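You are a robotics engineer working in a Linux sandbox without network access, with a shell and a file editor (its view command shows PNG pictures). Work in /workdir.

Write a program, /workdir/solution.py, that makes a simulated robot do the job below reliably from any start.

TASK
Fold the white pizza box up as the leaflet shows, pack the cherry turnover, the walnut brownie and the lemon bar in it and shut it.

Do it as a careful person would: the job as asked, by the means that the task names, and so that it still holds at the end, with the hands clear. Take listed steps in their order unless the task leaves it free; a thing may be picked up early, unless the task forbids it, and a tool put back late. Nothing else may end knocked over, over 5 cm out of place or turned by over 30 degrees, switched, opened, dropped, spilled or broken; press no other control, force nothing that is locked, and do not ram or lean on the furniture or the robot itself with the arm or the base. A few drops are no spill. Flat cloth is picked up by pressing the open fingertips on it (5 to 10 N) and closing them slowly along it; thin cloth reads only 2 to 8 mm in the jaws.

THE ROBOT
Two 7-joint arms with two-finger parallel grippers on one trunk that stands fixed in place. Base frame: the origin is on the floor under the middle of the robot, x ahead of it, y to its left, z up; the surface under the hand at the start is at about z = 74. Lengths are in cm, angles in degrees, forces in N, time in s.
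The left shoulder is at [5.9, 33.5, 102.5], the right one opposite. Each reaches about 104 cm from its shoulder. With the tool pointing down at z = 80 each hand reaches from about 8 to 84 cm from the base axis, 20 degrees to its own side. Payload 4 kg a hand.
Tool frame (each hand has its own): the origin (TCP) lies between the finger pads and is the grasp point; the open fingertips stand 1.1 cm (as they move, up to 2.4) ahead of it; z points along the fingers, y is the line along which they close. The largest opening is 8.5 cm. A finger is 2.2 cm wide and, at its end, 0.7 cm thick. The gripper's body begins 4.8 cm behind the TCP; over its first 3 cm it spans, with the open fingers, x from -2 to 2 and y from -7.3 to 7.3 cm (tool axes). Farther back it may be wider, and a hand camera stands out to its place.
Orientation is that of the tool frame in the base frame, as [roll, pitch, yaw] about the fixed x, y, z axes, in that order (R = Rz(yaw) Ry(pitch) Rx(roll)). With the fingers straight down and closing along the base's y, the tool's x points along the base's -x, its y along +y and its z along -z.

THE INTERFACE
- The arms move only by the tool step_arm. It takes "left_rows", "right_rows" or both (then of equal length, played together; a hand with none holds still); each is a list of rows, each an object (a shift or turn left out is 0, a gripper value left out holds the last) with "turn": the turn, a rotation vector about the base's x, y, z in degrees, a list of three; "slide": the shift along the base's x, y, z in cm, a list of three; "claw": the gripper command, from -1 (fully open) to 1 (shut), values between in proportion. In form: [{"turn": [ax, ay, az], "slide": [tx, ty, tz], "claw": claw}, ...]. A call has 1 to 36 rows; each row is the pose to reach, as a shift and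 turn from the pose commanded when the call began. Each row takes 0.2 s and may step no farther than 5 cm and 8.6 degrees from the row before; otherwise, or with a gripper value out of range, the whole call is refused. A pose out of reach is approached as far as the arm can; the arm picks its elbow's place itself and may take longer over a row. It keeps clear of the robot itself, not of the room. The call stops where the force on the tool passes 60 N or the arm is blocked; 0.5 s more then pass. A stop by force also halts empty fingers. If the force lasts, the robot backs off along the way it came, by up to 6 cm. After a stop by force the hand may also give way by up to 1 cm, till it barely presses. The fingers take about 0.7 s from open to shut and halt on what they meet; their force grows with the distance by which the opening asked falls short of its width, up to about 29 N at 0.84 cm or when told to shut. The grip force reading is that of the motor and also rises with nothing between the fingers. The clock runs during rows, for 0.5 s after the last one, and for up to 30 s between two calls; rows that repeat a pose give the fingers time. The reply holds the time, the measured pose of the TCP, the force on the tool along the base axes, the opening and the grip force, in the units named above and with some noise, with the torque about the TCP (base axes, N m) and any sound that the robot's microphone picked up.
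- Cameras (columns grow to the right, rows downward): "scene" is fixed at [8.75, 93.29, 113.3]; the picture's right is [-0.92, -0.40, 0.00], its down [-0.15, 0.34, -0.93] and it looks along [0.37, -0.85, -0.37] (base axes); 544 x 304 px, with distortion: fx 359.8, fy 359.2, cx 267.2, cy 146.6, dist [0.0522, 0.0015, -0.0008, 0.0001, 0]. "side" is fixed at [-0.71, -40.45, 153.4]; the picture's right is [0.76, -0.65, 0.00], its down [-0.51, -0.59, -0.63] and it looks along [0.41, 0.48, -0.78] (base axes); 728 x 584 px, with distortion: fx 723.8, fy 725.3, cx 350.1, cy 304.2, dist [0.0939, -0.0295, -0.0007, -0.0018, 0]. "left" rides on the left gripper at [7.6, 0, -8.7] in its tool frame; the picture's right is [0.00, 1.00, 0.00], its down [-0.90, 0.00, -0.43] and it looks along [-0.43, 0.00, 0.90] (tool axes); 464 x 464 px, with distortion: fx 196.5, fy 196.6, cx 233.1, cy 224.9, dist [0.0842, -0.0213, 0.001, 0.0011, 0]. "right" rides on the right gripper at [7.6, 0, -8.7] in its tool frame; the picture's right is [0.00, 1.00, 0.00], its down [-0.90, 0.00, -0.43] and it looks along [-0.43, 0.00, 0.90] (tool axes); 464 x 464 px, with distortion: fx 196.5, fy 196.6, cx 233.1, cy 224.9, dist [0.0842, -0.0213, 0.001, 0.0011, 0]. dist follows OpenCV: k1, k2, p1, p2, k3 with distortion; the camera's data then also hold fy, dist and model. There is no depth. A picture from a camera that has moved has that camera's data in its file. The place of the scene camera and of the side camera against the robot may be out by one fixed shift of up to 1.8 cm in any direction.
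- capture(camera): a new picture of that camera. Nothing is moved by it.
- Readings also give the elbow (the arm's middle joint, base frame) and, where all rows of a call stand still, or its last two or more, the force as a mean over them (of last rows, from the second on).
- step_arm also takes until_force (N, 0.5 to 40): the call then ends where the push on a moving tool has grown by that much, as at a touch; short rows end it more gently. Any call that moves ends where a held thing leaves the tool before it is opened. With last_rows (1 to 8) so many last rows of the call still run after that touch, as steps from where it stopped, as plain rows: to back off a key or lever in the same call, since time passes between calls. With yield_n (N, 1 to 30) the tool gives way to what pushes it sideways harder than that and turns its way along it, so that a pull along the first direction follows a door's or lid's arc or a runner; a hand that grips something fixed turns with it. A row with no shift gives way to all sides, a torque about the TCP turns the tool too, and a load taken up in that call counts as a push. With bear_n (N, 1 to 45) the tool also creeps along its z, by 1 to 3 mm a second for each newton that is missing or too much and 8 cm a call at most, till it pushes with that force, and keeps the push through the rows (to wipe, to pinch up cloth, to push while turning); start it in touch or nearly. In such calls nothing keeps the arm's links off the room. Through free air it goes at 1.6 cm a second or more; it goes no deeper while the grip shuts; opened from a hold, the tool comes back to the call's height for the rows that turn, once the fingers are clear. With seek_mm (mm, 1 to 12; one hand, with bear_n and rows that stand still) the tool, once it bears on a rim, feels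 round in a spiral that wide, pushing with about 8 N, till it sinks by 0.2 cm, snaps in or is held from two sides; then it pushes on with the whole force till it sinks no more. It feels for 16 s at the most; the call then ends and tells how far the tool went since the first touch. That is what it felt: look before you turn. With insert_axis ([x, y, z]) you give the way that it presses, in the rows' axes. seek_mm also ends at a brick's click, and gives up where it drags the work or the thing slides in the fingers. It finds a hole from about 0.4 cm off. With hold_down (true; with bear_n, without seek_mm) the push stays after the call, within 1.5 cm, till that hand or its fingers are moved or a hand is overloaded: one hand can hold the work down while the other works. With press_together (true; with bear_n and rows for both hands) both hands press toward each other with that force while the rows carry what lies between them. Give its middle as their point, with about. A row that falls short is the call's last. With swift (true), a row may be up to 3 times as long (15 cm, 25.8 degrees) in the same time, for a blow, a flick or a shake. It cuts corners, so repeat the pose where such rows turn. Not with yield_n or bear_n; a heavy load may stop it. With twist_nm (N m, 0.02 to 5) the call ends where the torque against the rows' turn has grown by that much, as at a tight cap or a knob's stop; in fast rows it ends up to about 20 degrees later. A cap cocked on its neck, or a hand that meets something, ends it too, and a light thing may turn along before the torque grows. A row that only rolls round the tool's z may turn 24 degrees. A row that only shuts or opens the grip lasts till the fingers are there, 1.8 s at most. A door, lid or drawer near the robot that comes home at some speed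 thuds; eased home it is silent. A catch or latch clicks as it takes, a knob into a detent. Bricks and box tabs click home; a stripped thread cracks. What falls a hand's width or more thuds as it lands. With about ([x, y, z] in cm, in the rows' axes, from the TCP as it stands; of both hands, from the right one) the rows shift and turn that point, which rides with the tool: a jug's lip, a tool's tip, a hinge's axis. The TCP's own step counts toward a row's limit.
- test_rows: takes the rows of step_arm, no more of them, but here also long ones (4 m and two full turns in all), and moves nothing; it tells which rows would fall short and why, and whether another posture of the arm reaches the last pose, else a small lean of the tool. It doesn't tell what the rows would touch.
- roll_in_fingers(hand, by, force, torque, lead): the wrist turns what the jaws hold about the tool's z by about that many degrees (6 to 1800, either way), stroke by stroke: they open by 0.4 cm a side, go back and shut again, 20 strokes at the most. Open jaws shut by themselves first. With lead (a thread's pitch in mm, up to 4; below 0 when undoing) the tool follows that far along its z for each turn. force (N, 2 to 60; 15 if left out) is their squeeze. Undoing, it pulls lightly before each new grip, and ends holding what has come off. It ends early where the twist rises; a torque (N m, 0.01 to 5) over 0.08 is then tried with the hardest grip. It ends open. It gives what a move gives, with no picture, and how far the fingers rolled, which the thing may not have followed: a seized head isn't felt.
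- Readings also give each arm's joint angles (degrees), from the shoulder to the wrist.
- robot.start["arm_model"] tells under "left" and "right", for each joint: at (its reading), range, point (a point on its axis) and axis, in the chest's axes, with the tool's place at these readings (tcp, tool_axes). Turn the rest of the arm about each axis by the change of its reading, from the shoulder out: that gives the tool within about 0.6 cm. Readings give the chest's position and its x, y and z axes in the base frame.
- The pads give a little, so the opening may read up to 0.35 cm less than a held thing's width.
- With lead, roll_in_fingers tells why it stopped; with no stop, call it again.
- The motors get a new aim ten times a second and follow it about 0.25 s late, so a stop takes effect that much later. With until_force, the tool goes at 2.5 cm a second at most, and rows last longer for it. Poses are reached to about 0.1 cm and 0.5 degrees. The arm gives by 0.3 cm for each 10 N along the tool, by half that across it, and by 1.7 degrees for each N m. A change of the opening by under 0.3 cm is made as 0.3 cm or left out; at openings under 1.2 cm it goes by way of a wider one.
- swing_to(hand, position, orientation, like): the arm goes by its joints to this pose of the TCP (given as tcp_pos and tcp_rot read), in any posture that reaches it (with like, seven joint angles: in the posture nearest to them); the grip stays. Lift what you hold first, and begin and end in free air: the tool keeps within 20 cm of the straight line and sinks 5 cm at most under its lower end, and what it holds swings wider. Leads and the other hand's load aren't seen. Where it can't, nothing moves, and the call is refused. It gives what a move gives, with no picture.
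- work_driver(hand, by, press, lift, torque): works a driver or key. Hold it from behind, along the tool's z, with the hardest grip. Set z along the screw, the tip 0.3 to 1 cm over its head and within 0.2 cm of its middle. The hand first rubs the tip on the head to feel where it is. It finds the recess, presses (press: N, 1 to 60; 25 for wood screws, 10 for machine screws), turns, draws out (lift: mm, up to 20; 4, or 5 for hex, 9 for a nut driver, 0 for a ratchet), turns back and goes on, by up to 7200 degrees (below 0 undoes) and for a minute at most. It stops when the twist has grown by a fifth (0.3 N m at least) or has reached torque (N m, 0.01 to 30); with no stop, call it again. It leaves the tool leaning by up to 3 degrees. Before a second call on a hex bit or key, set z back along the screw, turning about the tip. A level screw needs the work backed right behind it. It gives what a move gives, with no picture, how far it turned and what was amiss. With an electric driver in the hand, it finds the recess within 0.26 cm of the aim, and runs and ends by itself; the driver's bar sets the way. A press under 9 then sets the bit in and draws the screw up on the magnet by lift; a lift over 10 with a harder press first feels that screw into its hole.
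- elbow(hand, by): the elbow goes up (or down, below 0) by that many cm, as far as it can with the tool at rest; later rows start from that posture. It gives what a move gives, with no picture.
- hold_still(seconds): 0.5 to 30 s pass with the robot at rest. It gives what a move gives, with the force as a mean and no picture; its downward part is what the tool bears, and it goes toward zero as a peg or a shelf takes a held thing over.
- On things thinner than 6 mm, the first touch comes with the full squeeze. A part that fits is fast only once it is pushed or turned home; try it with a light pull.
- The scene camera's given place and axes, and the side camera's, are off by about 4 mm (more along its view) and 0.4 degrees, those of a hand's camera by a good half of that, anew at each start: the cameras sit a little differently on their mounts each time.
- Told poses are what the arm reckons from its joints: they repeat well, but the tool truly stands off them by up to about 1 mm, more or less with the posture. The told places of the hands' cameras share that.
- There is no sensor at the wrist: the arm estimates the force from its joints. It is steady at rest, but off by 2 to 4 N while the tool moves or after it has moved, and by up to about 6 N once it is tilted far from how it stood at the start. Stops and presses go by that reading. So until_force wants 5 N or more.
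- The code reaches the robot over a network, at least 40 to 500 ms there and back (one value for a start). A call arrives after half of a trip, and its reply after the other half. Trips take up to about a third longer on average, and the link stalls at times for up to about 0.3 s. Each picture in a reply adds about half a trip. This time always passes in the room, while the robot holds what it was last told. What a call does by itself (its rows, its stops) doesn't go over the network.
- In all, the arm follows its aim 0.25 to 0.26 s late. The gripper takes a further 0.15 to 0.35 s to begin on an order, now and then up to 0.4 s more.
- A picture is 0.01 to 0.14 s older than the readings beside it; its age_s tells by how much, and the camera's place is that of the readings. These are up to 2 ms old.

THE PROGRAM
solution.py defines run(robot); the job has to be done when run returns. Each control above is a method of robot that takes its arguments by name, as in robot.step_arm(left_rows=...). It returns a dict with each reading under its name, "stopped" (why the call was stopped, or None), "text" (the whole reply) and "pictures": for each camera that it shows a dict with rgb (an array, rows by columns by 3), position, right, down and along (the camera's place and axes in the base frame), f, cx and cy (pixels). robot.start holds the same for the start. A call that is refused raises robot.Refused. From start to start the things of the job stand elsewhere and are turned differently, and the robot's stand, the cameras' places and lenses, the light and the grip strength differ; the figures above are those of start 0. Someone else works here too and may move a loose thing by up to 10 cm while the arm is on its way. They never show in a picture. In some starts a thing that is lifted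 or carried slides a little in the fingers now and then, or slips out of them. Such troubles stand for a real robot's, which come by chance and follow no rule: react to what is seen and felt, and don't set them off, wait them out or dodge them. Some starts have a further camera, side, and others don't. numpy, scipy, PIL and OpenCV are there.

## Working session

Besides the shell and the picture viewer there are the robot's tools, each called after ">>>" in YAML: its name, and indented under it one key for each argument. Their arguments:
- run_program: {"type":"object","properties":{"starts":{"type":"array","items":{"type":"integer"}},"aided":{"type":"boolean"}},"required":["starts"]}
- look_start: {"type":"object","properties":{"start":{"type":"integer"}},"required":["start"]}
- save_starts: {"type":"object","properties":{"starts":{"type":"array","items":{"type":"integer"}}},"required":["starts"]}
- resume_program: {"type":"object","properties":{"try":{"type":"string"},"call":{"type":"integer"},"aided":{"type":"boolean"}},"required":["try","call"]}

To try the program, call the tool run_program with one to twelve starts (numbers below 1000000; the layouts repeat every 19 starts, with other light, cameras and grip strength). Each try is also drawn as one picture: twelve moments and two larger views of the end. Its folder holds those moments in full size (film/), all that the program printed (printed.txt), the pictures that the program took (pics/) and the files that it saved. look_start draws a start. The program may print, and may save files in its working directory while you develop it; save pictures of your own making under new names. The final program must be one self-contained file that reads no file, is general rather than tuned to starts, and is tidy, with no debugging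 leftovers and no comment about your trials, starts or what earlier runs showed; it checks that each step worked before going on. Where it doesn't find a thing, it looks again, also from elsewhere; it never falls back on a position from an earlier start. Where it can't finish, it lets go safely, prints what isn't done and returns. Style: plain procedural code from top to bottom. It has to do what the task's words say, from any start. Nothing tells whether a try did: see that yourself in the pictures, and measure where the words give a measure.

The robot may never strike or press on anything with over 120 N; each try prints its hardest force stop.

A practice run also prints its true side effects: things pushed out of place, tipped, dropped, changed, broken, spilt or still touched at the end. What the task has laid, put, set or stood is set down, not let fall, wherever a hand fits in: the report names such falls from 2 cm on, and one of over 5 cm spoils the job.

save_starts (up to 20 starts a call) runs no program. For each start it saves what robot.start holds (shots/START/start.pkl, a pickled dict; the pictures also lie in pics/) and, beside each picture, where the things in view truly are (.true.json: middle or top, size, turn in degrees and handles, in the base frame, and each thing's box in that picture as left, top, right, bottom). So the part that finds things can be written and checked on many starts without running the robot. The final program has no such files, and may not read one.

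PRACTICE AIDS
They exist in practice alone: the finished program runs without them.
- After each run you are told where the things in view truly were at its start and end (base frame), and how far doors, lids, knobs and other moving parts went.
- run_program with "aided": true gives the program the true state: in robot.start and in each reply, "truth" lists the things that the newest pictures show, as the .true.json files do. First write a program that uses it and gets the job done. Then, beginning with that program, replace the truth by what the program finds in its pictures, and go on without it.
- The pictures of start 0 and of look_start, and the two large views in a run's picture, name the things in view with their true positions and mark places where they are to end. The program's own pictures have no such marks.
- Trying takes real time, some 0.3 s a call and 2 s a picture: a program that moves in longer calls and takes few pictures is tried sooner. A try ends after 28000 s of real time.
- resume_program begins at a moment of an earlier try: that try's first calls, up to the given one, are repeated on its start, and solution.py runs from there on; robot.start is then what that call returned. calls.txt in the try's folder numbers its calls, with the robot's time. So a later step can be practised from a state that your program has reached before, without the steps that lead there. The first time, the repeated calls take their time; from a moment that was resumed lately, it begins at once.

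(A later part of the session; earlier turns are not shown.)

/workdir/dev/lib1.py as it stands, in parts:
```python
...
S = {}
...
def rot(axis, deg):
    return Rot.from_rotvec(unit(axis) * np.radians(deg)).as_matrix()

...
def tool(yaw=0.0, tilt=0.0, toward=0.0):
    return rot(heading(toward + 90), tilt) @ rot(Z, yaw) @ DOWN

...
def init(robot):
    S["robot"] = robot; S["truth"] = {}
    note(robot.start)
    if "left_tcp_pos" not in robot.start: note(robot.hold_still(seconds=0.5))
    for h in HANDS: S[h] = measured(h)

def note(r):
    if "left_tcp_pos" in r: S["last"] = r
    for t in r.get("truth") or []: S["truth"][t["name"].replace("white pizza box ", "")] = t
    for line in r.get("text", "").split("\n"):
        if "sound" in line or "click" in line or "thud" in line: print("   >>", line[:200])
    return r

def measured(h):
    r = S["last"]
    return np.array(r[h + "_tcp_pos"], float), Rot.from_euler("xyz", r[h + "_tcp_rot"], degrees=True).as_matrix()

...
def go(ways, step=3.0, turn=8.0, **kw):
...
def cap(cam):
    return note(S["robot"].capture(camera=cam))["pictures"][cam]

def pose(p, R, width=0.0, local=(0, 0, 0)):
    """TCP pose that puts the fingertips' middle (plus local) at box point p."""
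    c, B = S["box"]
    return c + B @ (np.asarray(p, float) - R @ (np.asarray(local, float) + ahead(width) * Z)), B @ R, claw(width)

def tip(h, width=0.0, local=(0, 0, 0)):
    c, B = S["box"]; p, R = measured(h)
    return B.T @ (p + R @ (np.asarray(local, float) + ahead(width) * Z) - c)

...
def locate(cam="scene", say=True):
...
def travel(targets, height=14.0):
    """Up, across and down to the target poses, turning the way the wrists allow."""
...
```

```bash
cd /workdir; ls; ls dev; cat dev/lib1.py; cat dev/e4.py; cat dev/util.py
```

```text
dev
pics
runs
shots
solution.py
start0
a.png
b.png
e1.py
e2.py
e3.py
e4.py
lib0.py
lib1.py
scenes.png
sides.png
summ.py
util.py
import numpy as np, cv2, pickle
from scipy.spatial.transform import Rotation as Rot
np.set_printoptions(precision=2, suppress=True, linewidth=200)
HANDS = ("left", "right")
SHOULDER = {"left": np.array([5.9, 33.5, 102.5]), "right": np.array([5.9, -33.5, 102.5])}
X, Y, Z = np.eye(3)
DOWN = np.diag([-1.0, 1.0, -1.0])
S = {}
TABLE = 74.0

def unit(v):
    v = np.asarray(v, float)
    return v / np.linalg.norm(v)

def rot(axis, deg):
    return Rot.from_rotvec(unit(axis) * np.radians(deg)).as_matrix()

def heading(deg):
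    return np.array([np.cos(np.radians(deg)), np.sin(np.radians(deg)), 0.0])

def tool(yaw=0.0, tilt=0.0, toward=0.0):
    return rot(heading(toward + 90), tilt) @ rot(Z, yaw) @ DOWN

def ahead(width):
    return np.sqrt(5.71 ** 2 - (width / 2 - 0.55) ** 2) - 3.27

def claw(width):
    return float(np.clip(1 - width / 4.26, -1, 1))

def init(robot):
    S["robot"] = robot; S["truth"] = {}
    note(robot.start)
    if "left_tcp_pos" not in robot.start: note(robot.hold_still(seconds=0.5))
    for h in HANDS: S[h] = measured(h)

def note(r):
    if "left_tcp_pos" in r: S["last"] = r
    for t in r.get("truth") or []: S["truth"][t["name"].replace("white pizza box ", "")] = t
    for line in r.get("text", "").split("\n"):
        if "sound" in line or "click" in line or "thud" in line: print("   >>", line[:200])
    return r

def measured(h):
    r = S["last"]
    return np.array(r[h + "_tcp_pos"], float), Rot.from_euler("xyz", r[h + "_tcp_rot"], degrees=True).as_matrix()

def densify(start, way, step, turn):
    out = []; p0, R0 = start
    for p1, R1, c in way:
        rv = Rot.from_matrix(R1 @ R0.T).as_rotvec()
        n = max(1, int(np.ceil(max(np.linalg.norm(p1 - p0) / step, np.degrees(np.linalg.norm(rv)) / turn))))
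        for k in range(1, n + 1):
            out.append((p0 + (p1 - p0) * k / n, Rot.from_rotvec(rv * k / n).as_matrix() @ R0, c))
        p0, R0 = p1, R1
    return out

def go(ways, step=3.0, turn=8.0, **kw):
    paths = {h: densify(S[h], w, step, turn) for h, w in ways.items()}
    n = max(len(p) for p in paths.values())
    for p in paths.values(): p += [p[-1]] * (n - len(p))
    for i in range(0, n, 36):
        args = {}
        for h, path in paths.items():
            p0, R0 = S[h]; rows = []
            for p, R, c in path[i:i + 36]:
                row = {"slide": (p - p0).tolist(), "turn": np.degrees(Rot.from_matrix(R @ R0.T).as_rotvec()).tolist()}
                if c is not None: row["claw"] = c
                rows.append(row)
            args[h + "_rows"] = rows
        r = note(S["robot"].step_arm(**args, **kw))
        short = "short" in r["text"] or "reach" in r["text"]
        for h, path in paths.items():
            S[h] = measured(h) if (r["stopped"] or short) else path[i:i + 36][-1][:2]
        if r["stopped"] or short:
            print("STOP", r["stopped"], [l for l in r["text"].split("\n") if "short" in l or "reach" in l]); break
    return r

def wait(t):
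    while t > 0:
        note(S["robot"].hold_still(seconds=min(30.0, max(0.5, t)))); t -= 30

def cap(cam):
    return note(S["robot"].capture(camera=cam))["pictures"][cam]

def pose(p, R, width=0.0, local=(0, 0, 0)):
    """TCP pose that puts the fingertips' middle (plus local) at box point p."""
    c, B = S["box"]
    return c + B @ (np.asarray(p, float) - R @ (np.asarray(local, float) + ahead(width) * Z)), B @ R, claw(width)

def tip(h, width=0.0, local=(0, 0, 0)):
    c, B = S["box"]; p, R = measured(h)
    return B.T @ (p + R @ (np.asarray(local, float) + ahead(width) * Z) - c)

def force(h):
    return S["box"][1].T @ np.array(S["last"][h + "_force"])

def in_reach(h, p, R):
    c, B = S["box"]
    for _ in range(40):
        arm = c + B @ (np.asarray(p, float) - 33.4 * R[:, 2]) - SHOULDER[h]
        d = np.linalg.norm(arm)
        if 27 < d < 69: break
        R = rot(np.cross(Z, B.T @ arm), 1.0 if d <= 27 else -1.0) @ R
    return R

def locate(cam="scene", say=True):
    old = S.get("box")
    cap(cam); T = S["truth"]; b = T["white pizza box"]
    ax = T["back wall"]["axis"] if "back wall" in T else heading(b["yaw"])
    yaw = np.degrees(np.arctan2(ax[1], ax[0]))
    if abs(yaw - b["yaw"]) > 0.7: yaw = b["yaw"]
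    S["box"] = np.array([b["centre"][0], b["centre"][1], TABLE]), rot(Z, yaw)
    if say: print("   box", b["centre"], round(yaw, 1), b["tilt"], " ".join("%s=%.0f" % ("".join(w[0] for w in n.split()).upper(), t["now"]) for n, t in sorted(T.items()) if "now" in t and abs(t["now"]) > 1.5), "t=%d" % S["last"]["time_s"])

def yaw_of(h, R):
    a = np.degrees(np.arctan2(R[1, 1] * 0 - R[1, 0] - R[0, 1], R[1, 1] - R[0, 0]))
    return (a + 50) % 360 - 50 if h == "left" else (a - 50) % -360 + 50

def travel(targets, height=14.0):
    """Up, across and down to the target poses, turning the way the wrists allow."""
    ways = {}
    for h, (p1, R1, c) in targets.items():
        p0, R0 = S[h]; z = max(TABLE + height, p1[2])
        a0, a1 = yaw_of(h, R0), yaw_of(h, R1)
        t0, t1 = [Rot.from_matrix(R @ (rot(Z, a) @ DOWN).T).as_rotvec() for R, a in ((R0, a0), (R1, a1))]
        q0, q1 = np.r_[p0[:2], max(z, p0[2])], np.r_[p1[:2], z]
        n = int(max(abs(a1 - a0) / 7.5, np.degrees(np.linalg.norm(t1 - t0)) / 7.5, np.linalg.norm(q1 - q0) / 3.5)) + 1
        ways[h] = [(q0, R0, None)] + [(q0 + (q1 - q0) * f, Rot.from_rotvec(t0 + (t1 - t0) * f).as_matrix() @ rot(Z, a0 + (a1 - a0) * f) @ DOWN, c) for f in np.arange(1, n + 1) / n] + [(p1, R1, c)]
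    return go(ways, step=4.0, turn=8.5)

def park(h):
    s = 1 if h == "left" else -1
    c = S["box"][0]
    travel({h: (np.array([c[0] - 2, c[1] + s * 27, TABLE + 24]), tool(0), None)})

def hold(h, p, R, force=40):
    R = in_reach(h, p, R)
    travel({h: pose(np.add(p, [0, 0, 1.8]), R)})
    go({h: [pose(np.add(p, [0, 0, 0.9]), R)]})
    go({h: [S[h] + (None,)] * 4}, bear_n=force, hold_down=True)
    S[h] = measured(h)

def release(h):
    S[h] = measured(h); p, R = S[h]
    go({h: [(p + Z, R, None)]}, step=0.5)
    print("   release err", measured(h)[0] - S[h][0])
    S[h] = measured(h)

def finger_path(hinge, out, length, angle, R, width, under, press):
    a = np.radians(angle); side = np.sign((R.T @ -out)[0]) * 1.1
    r = length - under
    if angle < 90:
        rho, z = length * np.cos(a) + 0.14 * np.sin(a) - press, 0.14 + length * np.sin(a) - 0.14 * np.cos(a) - under
    else:
        rho, z = r * np.cos(a) + 0.14 * np.sin(a) - press * np.sin(a), 0.14 + r * np.sin(a) - (0.14 - press) * np.cos(a)
    return pose(hinge + rho * out + z * Z, R, width, (side, 0, 0))

def panel_angle(h, hinge, out, R, width):
    q = tip(h, width, (np.sign((R.T @ -out)[0]) * 1.1, 0, 0)) - hinge - 0.14 * Z
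    return np.degrees(np.arctan2(q[2], q @ out) + np.arcsin(0.14 / np.hypot(q[2], q @ out)))

def get_under(h, hinge, out, length, R, width=8.5, lift=0.6, press=0.75):
    along = np.cross(Z, out); half = width / 2 + 0.35
    fx = np.sign((R.T @ -out)[0]) * 1.1; sy = np.sign((R.T @ along)[1])
    A, Bf = (fx, sy * half, 0), (fx, -sy * half, 0)
    yaw = np.degrees(0.65 / (2 * half)); roll = np.degrees(lift / (2 * half))
    def at(finger, gap, z, turn, tip_up):
        s = 1 if finger is A else -1
        return pose(hinge + (length + gap) * out + s * half * along + z * Z, rot(Z, turn) @ rot(out, tip_up) @ rot(along, 1) @ R, width, finger)
    def rep(tag):
        a, b = tip(h, width, A) - hinge, tip(h, width, Bf) - hinge
        print("   %s A %.2f %.2f B %.2f %.2f F %.1f %.1f" % (tag, a @ out - length, a[2], b @ out - length, b[2], force(h) @ out, force(h)[2]), end="")
        return a, b
    travel({h: at(A, 0.6, 1.5, yaw, 0)})
    go({h: [at(A, 0.5, -0.05, yaw, 0)]}, step=0.6)
    go({h: [at(A, -press, -0.05, yaw, 0)]}, step=0.3); rep("pre")
    go({h: [at(A, -press, 0.5, yaw, roll * 0.65)]}, step=0.15, turn=1); a, b = rep("lift")
    sag = 0.5 - a[2]
    go({h: [at(A, -press - 0.05, lift + sag, yaw, roll), at(Bf, -press - 0.05, sag, -yaw, roll)]}, step=0.15, turn=1.3); rep("swap")
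    go({h: [at(Bf, -press - 0.05, sag, -yaw, 0), at(Bf, -press - 0.05, sag, 0, 0)]}, step=0.2, turn=1.5); a, b = rep("level")
    print()
    return np.degrees(np.arcsin(lift / length)), sag

def fold(h, hinge, out, length, R, top, dwell, width=8.5, lift=0.6, press=0.75):
    a0, sag = get_under(h, hinge, out, length, R, width, lift, press)
    way = []
    for a in np.arange(a0 + 3, top + 0.1, 4.0):
        p, Rr, c = finger_path(hinge, out, length, a, R, width, np.interp(a, [20, 70], [lift, 1.0]), np.interp(a, [15, 60], [press, 0.35]))
        way.append((p + Z * sag * np.interp(a, [20, 90], [1, 0]), Rr, c))
    go({h: way})
    aim = a
    for _ in range(4):
        now = panel_angle(h, hinge, out, R, width); print("   at %.0f F %s" % (now, force(h)), end="")
        if now > top - 1.5 or top <= 90: break
        aim += min(top - now, 8); go({h: [finger_path(hinge, out, length, aim, R, width, 1.0, 0.35)]}, step=0.2)
    print()
    wait(dwell)
    go({h: [finger_path(hinge, out, length, a, R, width, 1.0, 0) for a in np.arange(top, top * 0.45 - 8, -8)]})

def fold_ear(h, sx, sy, yaw, top=160, dwell=5):
    corner = np.array([sx * 9.15, sy * 9.3, 1.8])
    def post(a, lift=0.0):
        a = np.radians(a); p = corner + 4.4 * np.array([-sx * np.sin(a), sy * np.cos(a), 0]) + lift * Z
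        return p
    R = min((in_reach(h, post(a), tool(yaw)) for a in (-65, 0, 130)), key=lambda R: -R[2, 2])
    travel({h: pose(post(-65) + [sx, 0, 0], R)})
    go({h: [pose(post(a), R) for a in np.arange(-65, top - 20, 7.5)]})
    wait(dwell)
    go({h: [pose(post(a), R) for a in np.arange(top - 28, 35, -10)]})

def drag(target, yaw):
    pts = {"right": np.array([0, -12.0, 0.28]), "left": np.array([0, 20.0, 0.28])}
    Rs = {"right": in_reach("right", pts["right"], tool(0, 0, 0)), "left": in_reach("left", pts["left"], tool(0, 0, 0))}
    travel({h: pose(pts[h] + Z, Rs[h]) for h in HANDS})
    go({h: [pose(pts[h] - 0.3 * Z, Rs[h])] for h in HANDS}, step=0.4); print("   press", force("left"), force("right"))
    c0, B0 = S["box"]; y0 = np.degrees(np.arctan2(B0[1, 0], B0[0, 0]))
    ways = {h: [] for h in HANDS}
    for f in np.linspace(0, 1, 16)[1:]:
        S["box"] = c0 + f * (np.r_[target, TABLE] - c0), rot(Z, y0 + f * (yaw - y0))
        for h in HANDS: ways[h].append(pose(pts[h] - 0.3 * Z, Rs[h]))
    go(ways); print("   end", force("left"), force("right"), tip("left"), tip("right"))
    go({h: [pose(pts[h] + 2 * Z, Rs[h])] for h in HANDS}, step=0.6)
def run(robot):
    init(robot); locate()
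    drag([45, 12], 0); locate()
    hold("left", [4, 4, 0], tool(0, 22, 50)); locate()
    fold("right", np.array([-9.15, -2.0, 0]), -X, 4.82, tool(0), 148, 25); locate()
    release("left"); park("left")
    hold("right", [-2, -5, 0], tool(0, 25, -105)); locate()
    fold("left", np.array([9.15, 3.0, 0]), X, 4.82, tool(0), 148, 25); locate()
    fold_ear("left", 1, 1, -30); locate()
    fold_ear("left", -1, 1, -30); locate(); cap("left")
    park("left"); release("right"); park("right"); locate("side"); cap("left"); cap("right")
import cv2,numpy as np,glob,pickle,json,sys
def montage(files,out,cols=3,scale=1.0,labels=True):
    ims=[]
    for f in files:
        im=cv2.imread(f) if isinstance(f,str) else f
        im=cv2.resize(im,None,fx=scale,fy=scale,interpolation=cv2.INTER_CUBIC if scale>1 else cv2.INTER_AREA)
        if labels and isinstance(f,str): cv2.putText(im,f.split('/')[-1][:-4],(4,16),0,0.55,(0,0,255),2)
        ims.append(im)
    H=max(i.shape[0] for i in ims);W=max(i.shape[1] for i in ims)
    ims=[cv2.copyMakeBorder(i,0,H-i.shape[0],0,W-i.shape[1],0) for i in ims]
    while len(ims)%cols: ims.append(ims[0]*0)
    cv2.imwrite(out,np.vstack([np.hstack(ims[i:i+cols]) for i in range(0,len(ims),cols)]))
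def project(pic,P):
    P=np.asarray(P,float); d=P-np.asarray(pic['position'])
    z=d@np.asarray(pic['along']); x=d@np.asarray(pic['right'])/z; y=d@np.asarray(pic['down'])/z
    k1,k2,p1,p2,k3=pic['dist']; r2=x*x+y*y; g=1+k1*r2+k2*r2*r2+k3*r2**3
    u=x*g+2*p1*x*y+p2*(r2+2*x*x); v=y*g+p1*(r2+2*y*y)+2*p2*x*y
    uv=np.stack([pic['f']*u+pic['cx'],pic['fy']*v+pic['cy']],-1)
    uv[(z<=0)|(r2>2.6)]=-1e4
    return uv
def ortho(pic,c,yaw,xr,yr,res,z):
    a=np.radians(yaw); xs=np.arange(xr[0],xr[1],res); ys=np.arange(yr[0],yr[1],res)
    X,Y=np.meshgrid(xs,ys,indexing='ij')
    P=np.stack([c[0]+X*np.cos(a)-Y*np.sin(a),c[1]+X*np.sin(a)+Y*np.cos(a),X*0+z],-1)
    uv=project(pic,P).astype(np.float32)
    return cv2.remap(pic['rgb'][...,::-1].copy(),uv[...,0],uv[...,1],cv2.INTER_CUBIC)
def loadpic(png):
    p=json.load(open(png[:-4]+'.json')); p['rgb']=cv2.imread(png)[...,::-1].copy(); return p
```

View /workdir/start0/pics/000_side.png

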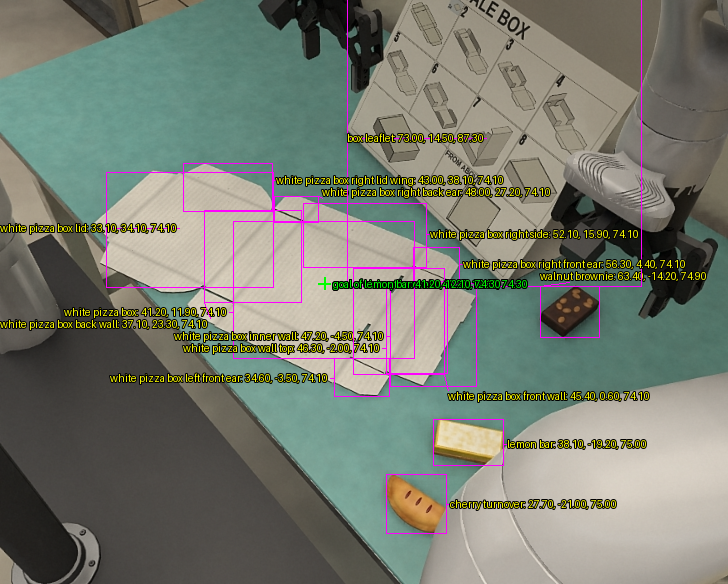

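View /workdir/runs/012_start4/film.png

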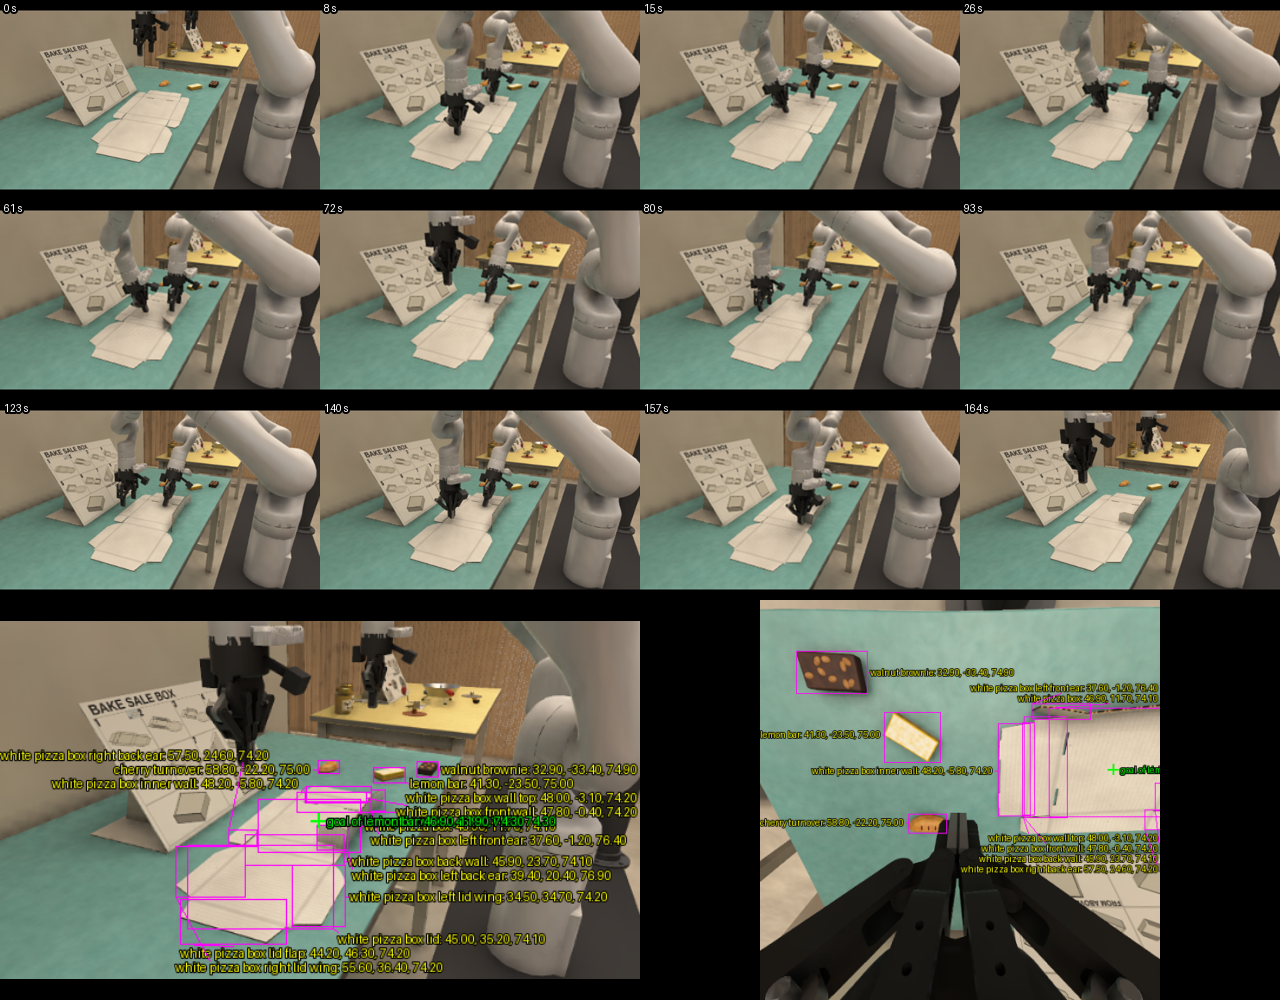

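```bash
cd /workdir; cat runs/012_start4/printed.txt; cat runs/012_start4/calls.txt | cut -c1-150 | head -70; ls runs/012_start4/pics; cat dev/e2.py | head -60
```

```text
   box [50.2, 8.8, 74.1] 9.2 0  t=0
   press [1.28 0.4  6.4 ] [-0.77 -0.99  5.8 ]
   end [ 4.4 -1.3  5.7] [ 4.5 -1.6  7. ] [ 0.17 19.83  0.26] [  0.14 -12.07   0.25]
   box [46.8, 11.2, 74.2] 4.0 0  t=9
   box [46.8, 11.2, 74.1] 4.0 0  t=14
   pre A -0.07 0.01 B 0.48 -0.01 F 12.4 5.4   lift A -0.20 0.36 B 0.34 -0.01 F 8.7 1.1   swap A 0.30 0.60 B -0.17 -0.02 F 6.3 1.1   level A -0.28 0.02 B -0.20 -0.01 F 8.9 1.2
   at 143 F [-6.52 -1.55  9.8 ]   at 146 F [-6.6  -1.24 11.8 ]   at 148 F [-6.22 -2.87 11.7 ]
   box [47.2, 10.8, 74.1] 4.6 0 LBE=-16 LFE=-16 LS=88 t=65
   release err [-0.05 -0.07 -0.96]
   box [47.0, 11.2, 74.1] 4.0 0 LBE=-16 LFE=-16 LS=88 t=74
   pre A -0.68 0.03 B -0.01 0.02 F 10.4 11.1   lift A -0.75 0.26 B -0.00 -0.05 F 10.9 8.7STOP stopped in row 3 (left hand): the held thing left the tool; the commanded pose is now the measured one []
   swap A -0.73 0.56 B -0.02 0.06 F 1.4 2.5   level A -0.16 0.32 B -0.10 0.33 F 12.6 -1.2
   at 153 F [ 2.12  1.66 -0.5 ]
   box [46.9, 11.6, 74.1] 4.6 0 LBE=-16 LFE=-16 LS=88 t=122
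   box [47.0, 11.7, 74.1] 4.6 0 LBE=-16 LFE=-16 LS=88 t=139
   box [47.0, 11.8, 74.1] 4.6 0 LBE=90 LFE=-16 LS=83 t=156
   release err [ 0.    0.01 -0.98]
   box [46.9, 11.7, 74.1] 4.6 0 LBE=90 LFE=-16 LS=83 t=164
1 0.1 s capture
2 3.5 s step_arm
3 4.8 s step_arm
4 8.4 s step_arm
5 9.7 s step_arm
6 9.8 s capture
7 12.7 s step_arm
8 13.5 s step_arm
9 14.9 s step_arm
10 14.9 s capture
11 18.5 s step_arm
12 19.6 s step_arm
13 21.2 s step_arm
14 22.3 s step_arm
15 24.7 s step_arm
16 26.5 s step_arm
17 34.0 s step_arm
18 35.0 s step_arm
19 35.7 s step_arm
20 61.3 s hold_still
21 65.0 s step_arm
22 65.1 s capture
23 66.1 s step_arm
24 69.5 s step_arm
25 72.0 s step_arm
26 72.8 s step_arm
27 74.1 s step_arm
28 74.2 s capture
29 77.5 s step_arm
30 78.7 s step_arm
31 80.2 s step_arm
32 81.4 s step_arm
33 82.9 s step_arm
34 85.5 s step_arm
35 93.2 s step_arm
36 118.8 s hold_still
37 122.5 s step_arm
38 122.6 s capture
39 125.2 s step_arm
40 131.3 s step_arm
41 136.9 s hold_still
42 139.4 s step_arm
43 139.5 s capture
44 142.5 s step_arm
45 148.7 s step_arm
46 154.2 s hold_still
47 156.8 s step_arm
48 156.8 s capture
49 156.9 s capture
50 159.8 s step_arm
51 160.7 s step_arm
52 164.1 s step_arm
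53 164.1 s capture
54 164.2 s capture
55 164.3 s capture
000_left.json
000_left.png
000_right.json
000_right.png
000_scene.json
000_scene.png
000_side.json
000_side.png
001_scene.json
001_scene.png
007_scene.json
007_scene.png
012_scene.json
012_scene.png
028_scene.json
028_scene.png
035_scene.json
035_scene.png
049_scene.json
049_scene.png
056_scene.json
056_scene.png
063_scene.json
063_scene.png
064_left.json
064_left.png
068_side.json
068_side.png
069_left.json
069_left.png
070_right.json
070_right.png
def at(p, R, local, claw):
    c, B = S["box"]
    return (c + B @ (np.array(p, float) - R @ np.array(local, float)), B @ R, claw)
def where(h, local):
    c, B = S["box"]; p, R = measured(h)
    return B.T @ (p + R @ np.array(local, float) - c)
def run(robot):
    init(robot); setbox(); r_ = ["right"]
    RL = rot([0,1,0], 15) @ DOWN
    A = [-1.1, 4.6, 1.1]; Bf = [-1.1, -4.6, 1.1]; M = [-1.1, 0, 1.1]
    def ori(yaw, roll, lean): return rot([0,0,1], yaw) @ rot([1,0,0], roll) @ rot([0,1,0], -lean) @ DOWN
    def rep(tag):
        cap("right"); t = S["truth"]["left side"]; 
        print(tag, "A", where("right", A), "B", where("right", Bf), "F", np.round(S["box"][1].T @ S["last"]["right_force"],1), t["now"], "edge z %.2f" % (4.82*np.sin(np.radians(t["now"]))), S["truth"]["white pizza box"]["centre"], S["truth"]["white pizza box"]["tilt"])
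        return t["now"]
    y = -2
    go(left=[W([3,1,6], RL, -1, 1.1)], right=[at([-15,y,6], ori(-4,0,1), M, -1)])
    go(left=[W([3,1,1], RL, -1, 1.1)])
    go(left=[S["left"]]*4, bear_n=45, hold_down=True)
    go(right=[at([-14.4,y+4.6,0], ori(-4,0,1), A, -1)], step=1.5); 
    go(right=[at([-13.25,y+4.6,0.1], ori(-4,0,1), A, -1)], step=0.3); 
    go(right=[at([-13.2,y+4.6,1.0], ori(-4,4.7,1), A, -1)], step=0.15, turn=1); 
    go(right=[at([-13.2,y-4.6,0.25], ori(4,4.7,1), Bf, -1)], step=0.15, turn=1.5); 
    go(right=[at([-13.2,y-4.6,0.25], ori(4,0,1), Bf, -1), at([-13.2,y-4.6,0.3], ori(0,0,1), Bf, -1)], step=0.15, turn=1.5); 
    if rep("level") < 4: return
    M2 = [-1.1, 0, 1.1-0.6]
    go(right=[at([-13.1,y,1.5], ori(0,0,15), M2, -1)], step=0.15, turn=3); 
    go(right=[at([-13.0,y,2.0], ori(0,0,35), M2, -1)], step=0.15, turn=3); a = rep("lean35")
    if a < 8: return
    def push(a, r=3.8):
        lean = np.interp(a, [90, 150], [35, 10]); a = np.radians(a)
        return at([-9.15 - r*np.cos(a) - 0.14*np.sin(a), y, 0.14 + r*np.sin(a) - 0.14*np.cos(a)], ori(0,0,lean), M, -1)
    a0 = 30
    for a, dwell in ((100, 0), (100, 0), (100, 25), (140, 0), (160, 0), (160, 25), (178, 0), (185, 5)):
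        go(right=[push(b) for b in np.linspace(a0, a, 14)], step=0.8); 
        if dwell: note(robot.hold_still(seconds=dwell))
        rep(a); a0 = a / 2 - 15
        go(right=[push(b) for b in np.linspace(a, a0, 12)], step=0.8); rep("   back")
    note(robot.hold_still(seconds=25)); rep("20s"); cap("side"); cap("scene")
```

```bash
cd /workdir; cat > dev/e5.py <<'EOF'
def run(robot):
    init(robot); locate()
    h="left"; hinge=np.array([9.15,3.0,0]); out=X; length=4.82; R=tool(0); width=8.5
    along = np.cross(Z, out); half = width / 2 + 0.35
    fx = np.sign((R.T @ -out)[0]) * 1.1; sy = np.sign((R.T @ along)[1])
    A, Bf = (fx, sy * half, 0), (fx, -sy * half, 0)
    yaw = np.degrees(0.65 / (2 * half))
    def at(finger, gap, z, turn, tip_up):
        s = 1 if finger is A else -1
        return pose(hinge + (length + gap) * out + s * half * along + z * Z, rot(Z, turn) @ rot(out, tip_up) @ rot(along, 1) @ R, width, finger)
    def rep(tag):
        cap("scene"); note(robot.hold_still(seconds=0.5))
        p,Rm=measured(h); b=S["truth"]["white pizza box"]
        print(tag,"A",tip(h,width,A)-hinge-length*out,"dp",p-S[h][0],"dr",np.degrees(Rot.from_matrix(Rm@S[h][1].T).as_rotvec()),"F",S["last"]["left_force"],"T",S["last"]["left_wrist_torque"],"| R",S["last"]["right_tcp_pos"],S["last"]["right_force"],b["centre"][:2],b["yaw"])
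    travel({h: at(A, 0.8, 1.5, yaw, 0)}); rep("air")
    for z in (0.3,0.1,0,-0.1,-0.3,-0.5,0.1):
        go({h:[at(A,0.8,z,yaw,0)]},step=0.3); rep("z%.1f"%z)
    for g in (0.3,0,-0.15,-0.3,-0.45,-0.6,-0.75,-0.9,0.3):
        go({h:[at(A,g,0.05,yaw,0)]},step=0.3); rep("g%.2f"%g)
    print(S["last"]["text"])
EOF
cat dev/lib1.py dev/e5.py > solution.py
python3 - <<'EOF'
import json,glob,pickle
for s in range(19):
    d=pickle.load(open(f'/workdir/shots/{s}/start.pkl','rb'))
    T={}
    for f in glob.glob(f'/workdir/shots/{s}/pics/*.true.json'):
        j=json.load(open(f)); 
        for t in (j if isinstance(j,list) else j.get('things',j)): T[t['name']]=t
    o=f"{s:2d} "
    for n in ('white pizza box','box leaflet','cherry turnover','walnut brownie','lemon bar'):
        t=T.get(n); o+= (" %s (%.0f,%.0f,%.0f)"%(n.split()[-1][:4],t['centre'][0],t['centre'][1],t['yaw']) if t else " -")
    print(o)
EOF
```

```text
 0  box (41,12,20) leaf (73,14,-98) turn (28,-21,103) brow (63,-14,1) bar (38,-19,-53)
 1  box (35,7,7) leaf (68,22,-87) turn (38,-21,106) brow (61,-6,180) bar (48,-19,-24)
 2  box (59,26,25) - turn (42,-16,-150) brow (55,-23,-125) bar (56,-2,88)
 3  box (42,14,6) - turn (31,-23,134) brow (46,-14,-98) bar (55,-13,-123)
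 4  box (50,9,9) leaf (76,16,-86) turn (59,-22,87) brow (33,-33,89) bar (41,-24,-123)
 5  box (49,18,-16) - turn (60,-3,-10) brow (69,-12,168) bar (43,-8,-20)
 6  box (48,17,-14) - turn (43,-26,-92) brow (43,-17,158) bar (64,-10,-116)
 7  box (58,20,17) - turn (51,-17,29) brow (68,-24,85) bar (59,-7,150)
 8  box (46,20,3) leaf (77,21,-79) turn (38,-11,78) brow (53,-30,-81) bar (60,-14,163)
 9  box (52,17,15) - turn (67,-24,-1) brow (46,-25,27) bar (66,-32,-47)
10  box (49,24,20) - turn (55,-8,44) brow (39,-4,51) bar (67,-8,76)
11  box (42,21,12) leaf (76,22,-84) turn (42,-19,76) brow (58,-12,-32) bar (56,-1,-59)
12  box (39,22,-4) leaf (76,21,-96) turn (40,-22,-134) brow (39,-7,-120) bar (61,-11,160)
13  box (60,16,-4) - turn (47,-12,15) brow (40,-2,-112) bar (66,-22,66)
14  box (51,12,10) - turn (36,-24,-105) brow (44,-22,64) bar (64,-20,-20)
15  box (41,18,3) leaf (77,28,-86) turn (47,-15,89) brow (56,-26,160) bar (60,-14,112)
16  box (45,14,0) - turn (44,-28,160) brow (62,-9,40) bar (64,-24,-130)
17  box (45,24,16) - turn (41,-7,170) brow (53,-18,-118) bar (66,-7,7)
18  box (53,15,-24) - turn (44,-25,26) brow (41,-12,-164) bar (53,-17,4)
```

>>> resume_program:
  try: "012_start4"
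  call: 28
  aided: true

```text
start 4: the program ran to its end; ended at 112 s after 52 calls; force stops 0; side effects: pie box is still touched; picture: runs/013_start4/film.png
truly, at the start (base frame, cm): white pizza box middle [50.2, 8.8, 74.1], turned 9.0 degrees; cherry turnover middle [58.8, -22.2, 75.0], turned 87.0 degrees; white pizza box inside top [50.2, 9.0, 74.3], turned 9.0 degrees; walnut brownie middle [32.9, -33.4, 74.9], turned 89.0 degrees; lemon bar middle [41.3, -23.5, 75.0], turned -123.0 degrees; white pizza box right side middle [61.6, 10.7, 74.1], turned to 0.0 degrees (shut 90.0, open 0.0); white pizza box back wall middle [48.3, 20.7, 74.1], turned to -0.0 degrees (shut 90.0, open 0.0); white pizza box right back ear middle [59.7, 22.5, 74.1], turned to 0.0 degrees (shut 90.0, open 0.0); box leaflet middle [76.5, 15.7, 87.3], turned -86.0 degrees; white pizza box front wall middle [52.1, -3.1, 74.1], turned to -0.0 degrees (shut 90.0, open 0.0); white pizza box left side middle [38.8, 7.0, 74.1], turned to 0.0 degrees (shut 90.0, open 0.0); white pizza box right front ear middle [63.6, -1.4, 74.1], turned to -0.0 degrees (shut 90.0, open 0.0); white pizza box wall top middle [52.6, -5.8, 74.1], turned to -0.0 degrees (shut 90.0, open 0.0); white pizza box left back ear middle [36.9, 18.8, 74.1], turned to 0.0 degrees (shut 90.0, open 0.0); white pizza box inner wall middle [53.0, -8.5, 74.1], turned to 0.0 degrees (shut 90.0, open 0.0); white pizza box left front ear middle [40.8, -5.1, 74.1], turned to -0.0 degrees (shut 90.0, open 0.0)
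truly, at the end (base frame, cm): white pizza box middle [46.9, 11.6, 74.1], turned 5.0 degrees; cherry turnover middle [58.8, -22.2, 75.0], turned 87.0 degrees; white pizza box inside top [46.9, 11.7, 74.3], turned 5.0 degrees; walnut brownie middle [32.9, -33.4, 74.9], turned 89.0 degrees; lemon bar middle [41.3, -23.5, 75.0], turned -123.0 degrees; white pizza box right side middle [58.4, 12.5, 74.2], turned to 0.1 degrees (shut 90.0, open 0.0); white pizza box front wall middle [47.9, -0.5, 74.2], turned to 0.1 degrees (shut 90.0, open 0.0); white pizza box wall top middle [48.2, -3.2, 74.2], turned to 0.1 degrees (shut 90.0, open 0.0); white pizza box left side middle [37.7, 10.8, 76.6], turned to 87.9 degrees (shut 90.0, open 0.0); white pizza box right back ear middle [57.4, 24.5, 74.2], turned to 0.5 degrees (shut 90.0, open 0.0); white pizza box left front ear middle [37.9, -1.4, 76.5], turned to -15.5 degrees (shut 90.0, open 0.0); white pizza box inner wall middle [48.4, -5.9, 74.2], turned to -0.0 degrees (shut 90.0, open 0.0); white pizza box right front ear middle [59.4, 0.3, 74.2], turned to 0.0 degrees (shut 90.0, open 0.0); box leaflet middle [76.5, 15.7, 87.3], turned -86.0 degrees; white pizza box back wall middle [45.9, 23.6, 74.1], turned to 0.0 degrees (shut 90.0, open 0.0); white pizza box left back ear middle [36.0, 22.6, 76.5], turned to -15.5 degrees (shut 90.0, open 0.0)
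truly, parts that move: white pizza box right side turns from 90 (shut) to 0 (open) degrees: 0 at the start, 0 to 0.2 on the way, 0.1 at the end; white pizza box back wall turns from 90 (shut) to 0 (open) degrees: -0 at the start, -0 to 0.3 on the way, 0 at the end; white pizza box right back ear turns from 90 (shut) to 0 (open) degrees: 0 at the start, 0 to 0.5 on the way, 0.5 at the end; white pizza box front wall turns from 90 (shut) to 0 (open) degrees: -0 at the start, -0 to 0.1 on the way, 0.1 at the end; white pizza box left side turns from 90 (shut) to 0 (open) degrees: 0 at the start, 0 to 147.5 on the way, 87.9 at the end; white pizza box right front ear turns from 90 (shut) to 0 (open) degrees: -0 at the start, -0 to -0 on the way, 0 at the end; white pizza box wall top turns from 90 (shut) to 0 (open) degrees: -0 at the start, -0 to 0.1 on the way, 0.1 at the end; white pizza box left back ear turns from 90 (shut) to 0 (open) degrees: 0 at the start, -31.7 to 0.1 on the way, -15.5 at the end
] dr [ 0.03 -0.2   0.05] F [-0.6, 1.7, 2.6] T [-0.31, 0.32, 0.19] | R [45.8, 5.62, 76.53] [-4.3, -11.2, 37.1] [47.0, 11.4] 4.0
g0.30 A [0.38 4.65 0.04] dp [0.07 0.06 0.  ] dr [ 0.04 -0.3   0.05] F [2.3, 2.1, 3.4] T [-0.17, 0.27, 0.04] | R [45.8, 5.63, 76.53] [-4.0, -10.8, 37.2] [47.0, 11.4] 4.0
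g0.00 A [0.14 4.58 0.02] dp [ 0.13 -0.01 -0.02] dr [ 0.06 -0.4   0.05] F [4.7, 0.9, 3.8] T [-0.15, 0.42, 0.04] | R [45.8, 5.64, 76.53] [-3.9, -10.5, 37.0] [47.0, 11.4] 4.0
g-0.15 A [0.01 4.61 0.03] dp [ 0.14  0.02 -0.01] dr [ 0.06 -0.4  -0.05] F [5.8, 0.3, 3.0] T [0.04, 0.43, -0.11] | R [45.81, 5.66, 76.53] [-4.0, -10.7, 37.2] [47.0, 11.4] 4.0
g-0.30 A [-0.02  4.64  0.04] dp [0.25 0.05 0.  ] dr [ 0.07 -0.5  -0.25] F [8.3, 0.7, 1.3] T [0.03, 0.44, -0.23] | R [45.8, 5.67, 76.53] [-4.1, -10.3, 37.0] [47.0, 11.4] 4.0
g-0.45 A [-0.02  4.67  0.04] dp [0.38 0.08 0.  ] dr [ 0.08 -0.59 -0.35] F [9.8, 1.2, 2.0] T [0.05, 0.46, -0.31] | R [45.78, 5.67, 76.53] [-4.1, -10.0, 36.9] [47.0, 11.4] 4.0
g-0.60 A [-0.09  4.75  0.04] dp [0.45 0.17 0.  ] dr [ 0.1  -0.69 -0.45] F [10.5, 1.1, 1.9] T [0.1, 0.43, -0.27] | R [45.76, 5.7, 76.53] [-4.1, -9.7, 37.0] [47.0, 11.5] 4.0
g-0.75 A [-0.18  4.88  0.07] dp [0.5  0.3  0.03] dr [ 0.1  -0.69 -0.45] F [10.8, 0.8, -0.2] T [0.31, 0.3, -0.29] | R [45.75, 5.75, 76.56] [-5.5, -10.7, 38.5] [46.9, 11.5] 5.0
g-0.90 A [-0.24  4.96  0.03] dp [0.58 0.38 0.  ] dr [ 0.11 -0.79 -0.55] F [12.2, 1.7, 0.1] T [0.28, 0.29, -0.36] | R [45.74, 5.77, 76.56] [-5.7, -10.5, 38.7] [46.9, 11.5] 5.0
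g0.30 A [0.15 4.57 0.03] dp [-0.15 -0.04 -0.02] dr [ 0.03 -0.2   0.05] F [-0.8, 1.4, 2.9] T [-0.25, 0.31, 0.08] | R [45.74, 5.78, 76.56] [-5.3, -9.8, 38.1] [46.9, 11.6] 5.0
time_s: 112.2
left_tcp_pos: [62.31, 15.34, 75.09]
left_tcp_rot: [-180.0, -0.8, -171.9]
left_force: [-0.8, 1.4, 2.9]
left_mean force: [-0.95, 1.38, 2.81]
left_wrist_torque: [-0.25, 0.31, 0.08]
left_gripper_width: 8.51
left_finger_force: 1.7
left_joint angles: [4.7, 59.5, -25.5, 71.8, 26.4, 55.1, 137.5]
left_elbow: [42.1, 30.61, 124.0]
right_tcp_pos: [45.74, 5.78, 76.56]
right_tcp_rot: [154.9, 6.5, -176.7]
right_force: [-5.3, -9.8, 38.1]
right_mean force: [-5.33, -9.87, 38.16]
right_still pressing with: 40
right_wrist_torque: [0.14, 0.19, 0.16]
right_gripper_width: 0.0
right_finger_force: 31.4
right_joint angles: [3.1, 59.5, -51.4, 104.2, 68.5, 24.2, 93.3]
right_elbow: [41.99, -31.81, 124.2]
chest position: [-0.07, -0.03, 102.48]
chest axes: [[1.0, 0.0, 0.0008], [0.0, 1.0, 0.0003], [-0.0008, -0.0003, 1.0]]
```

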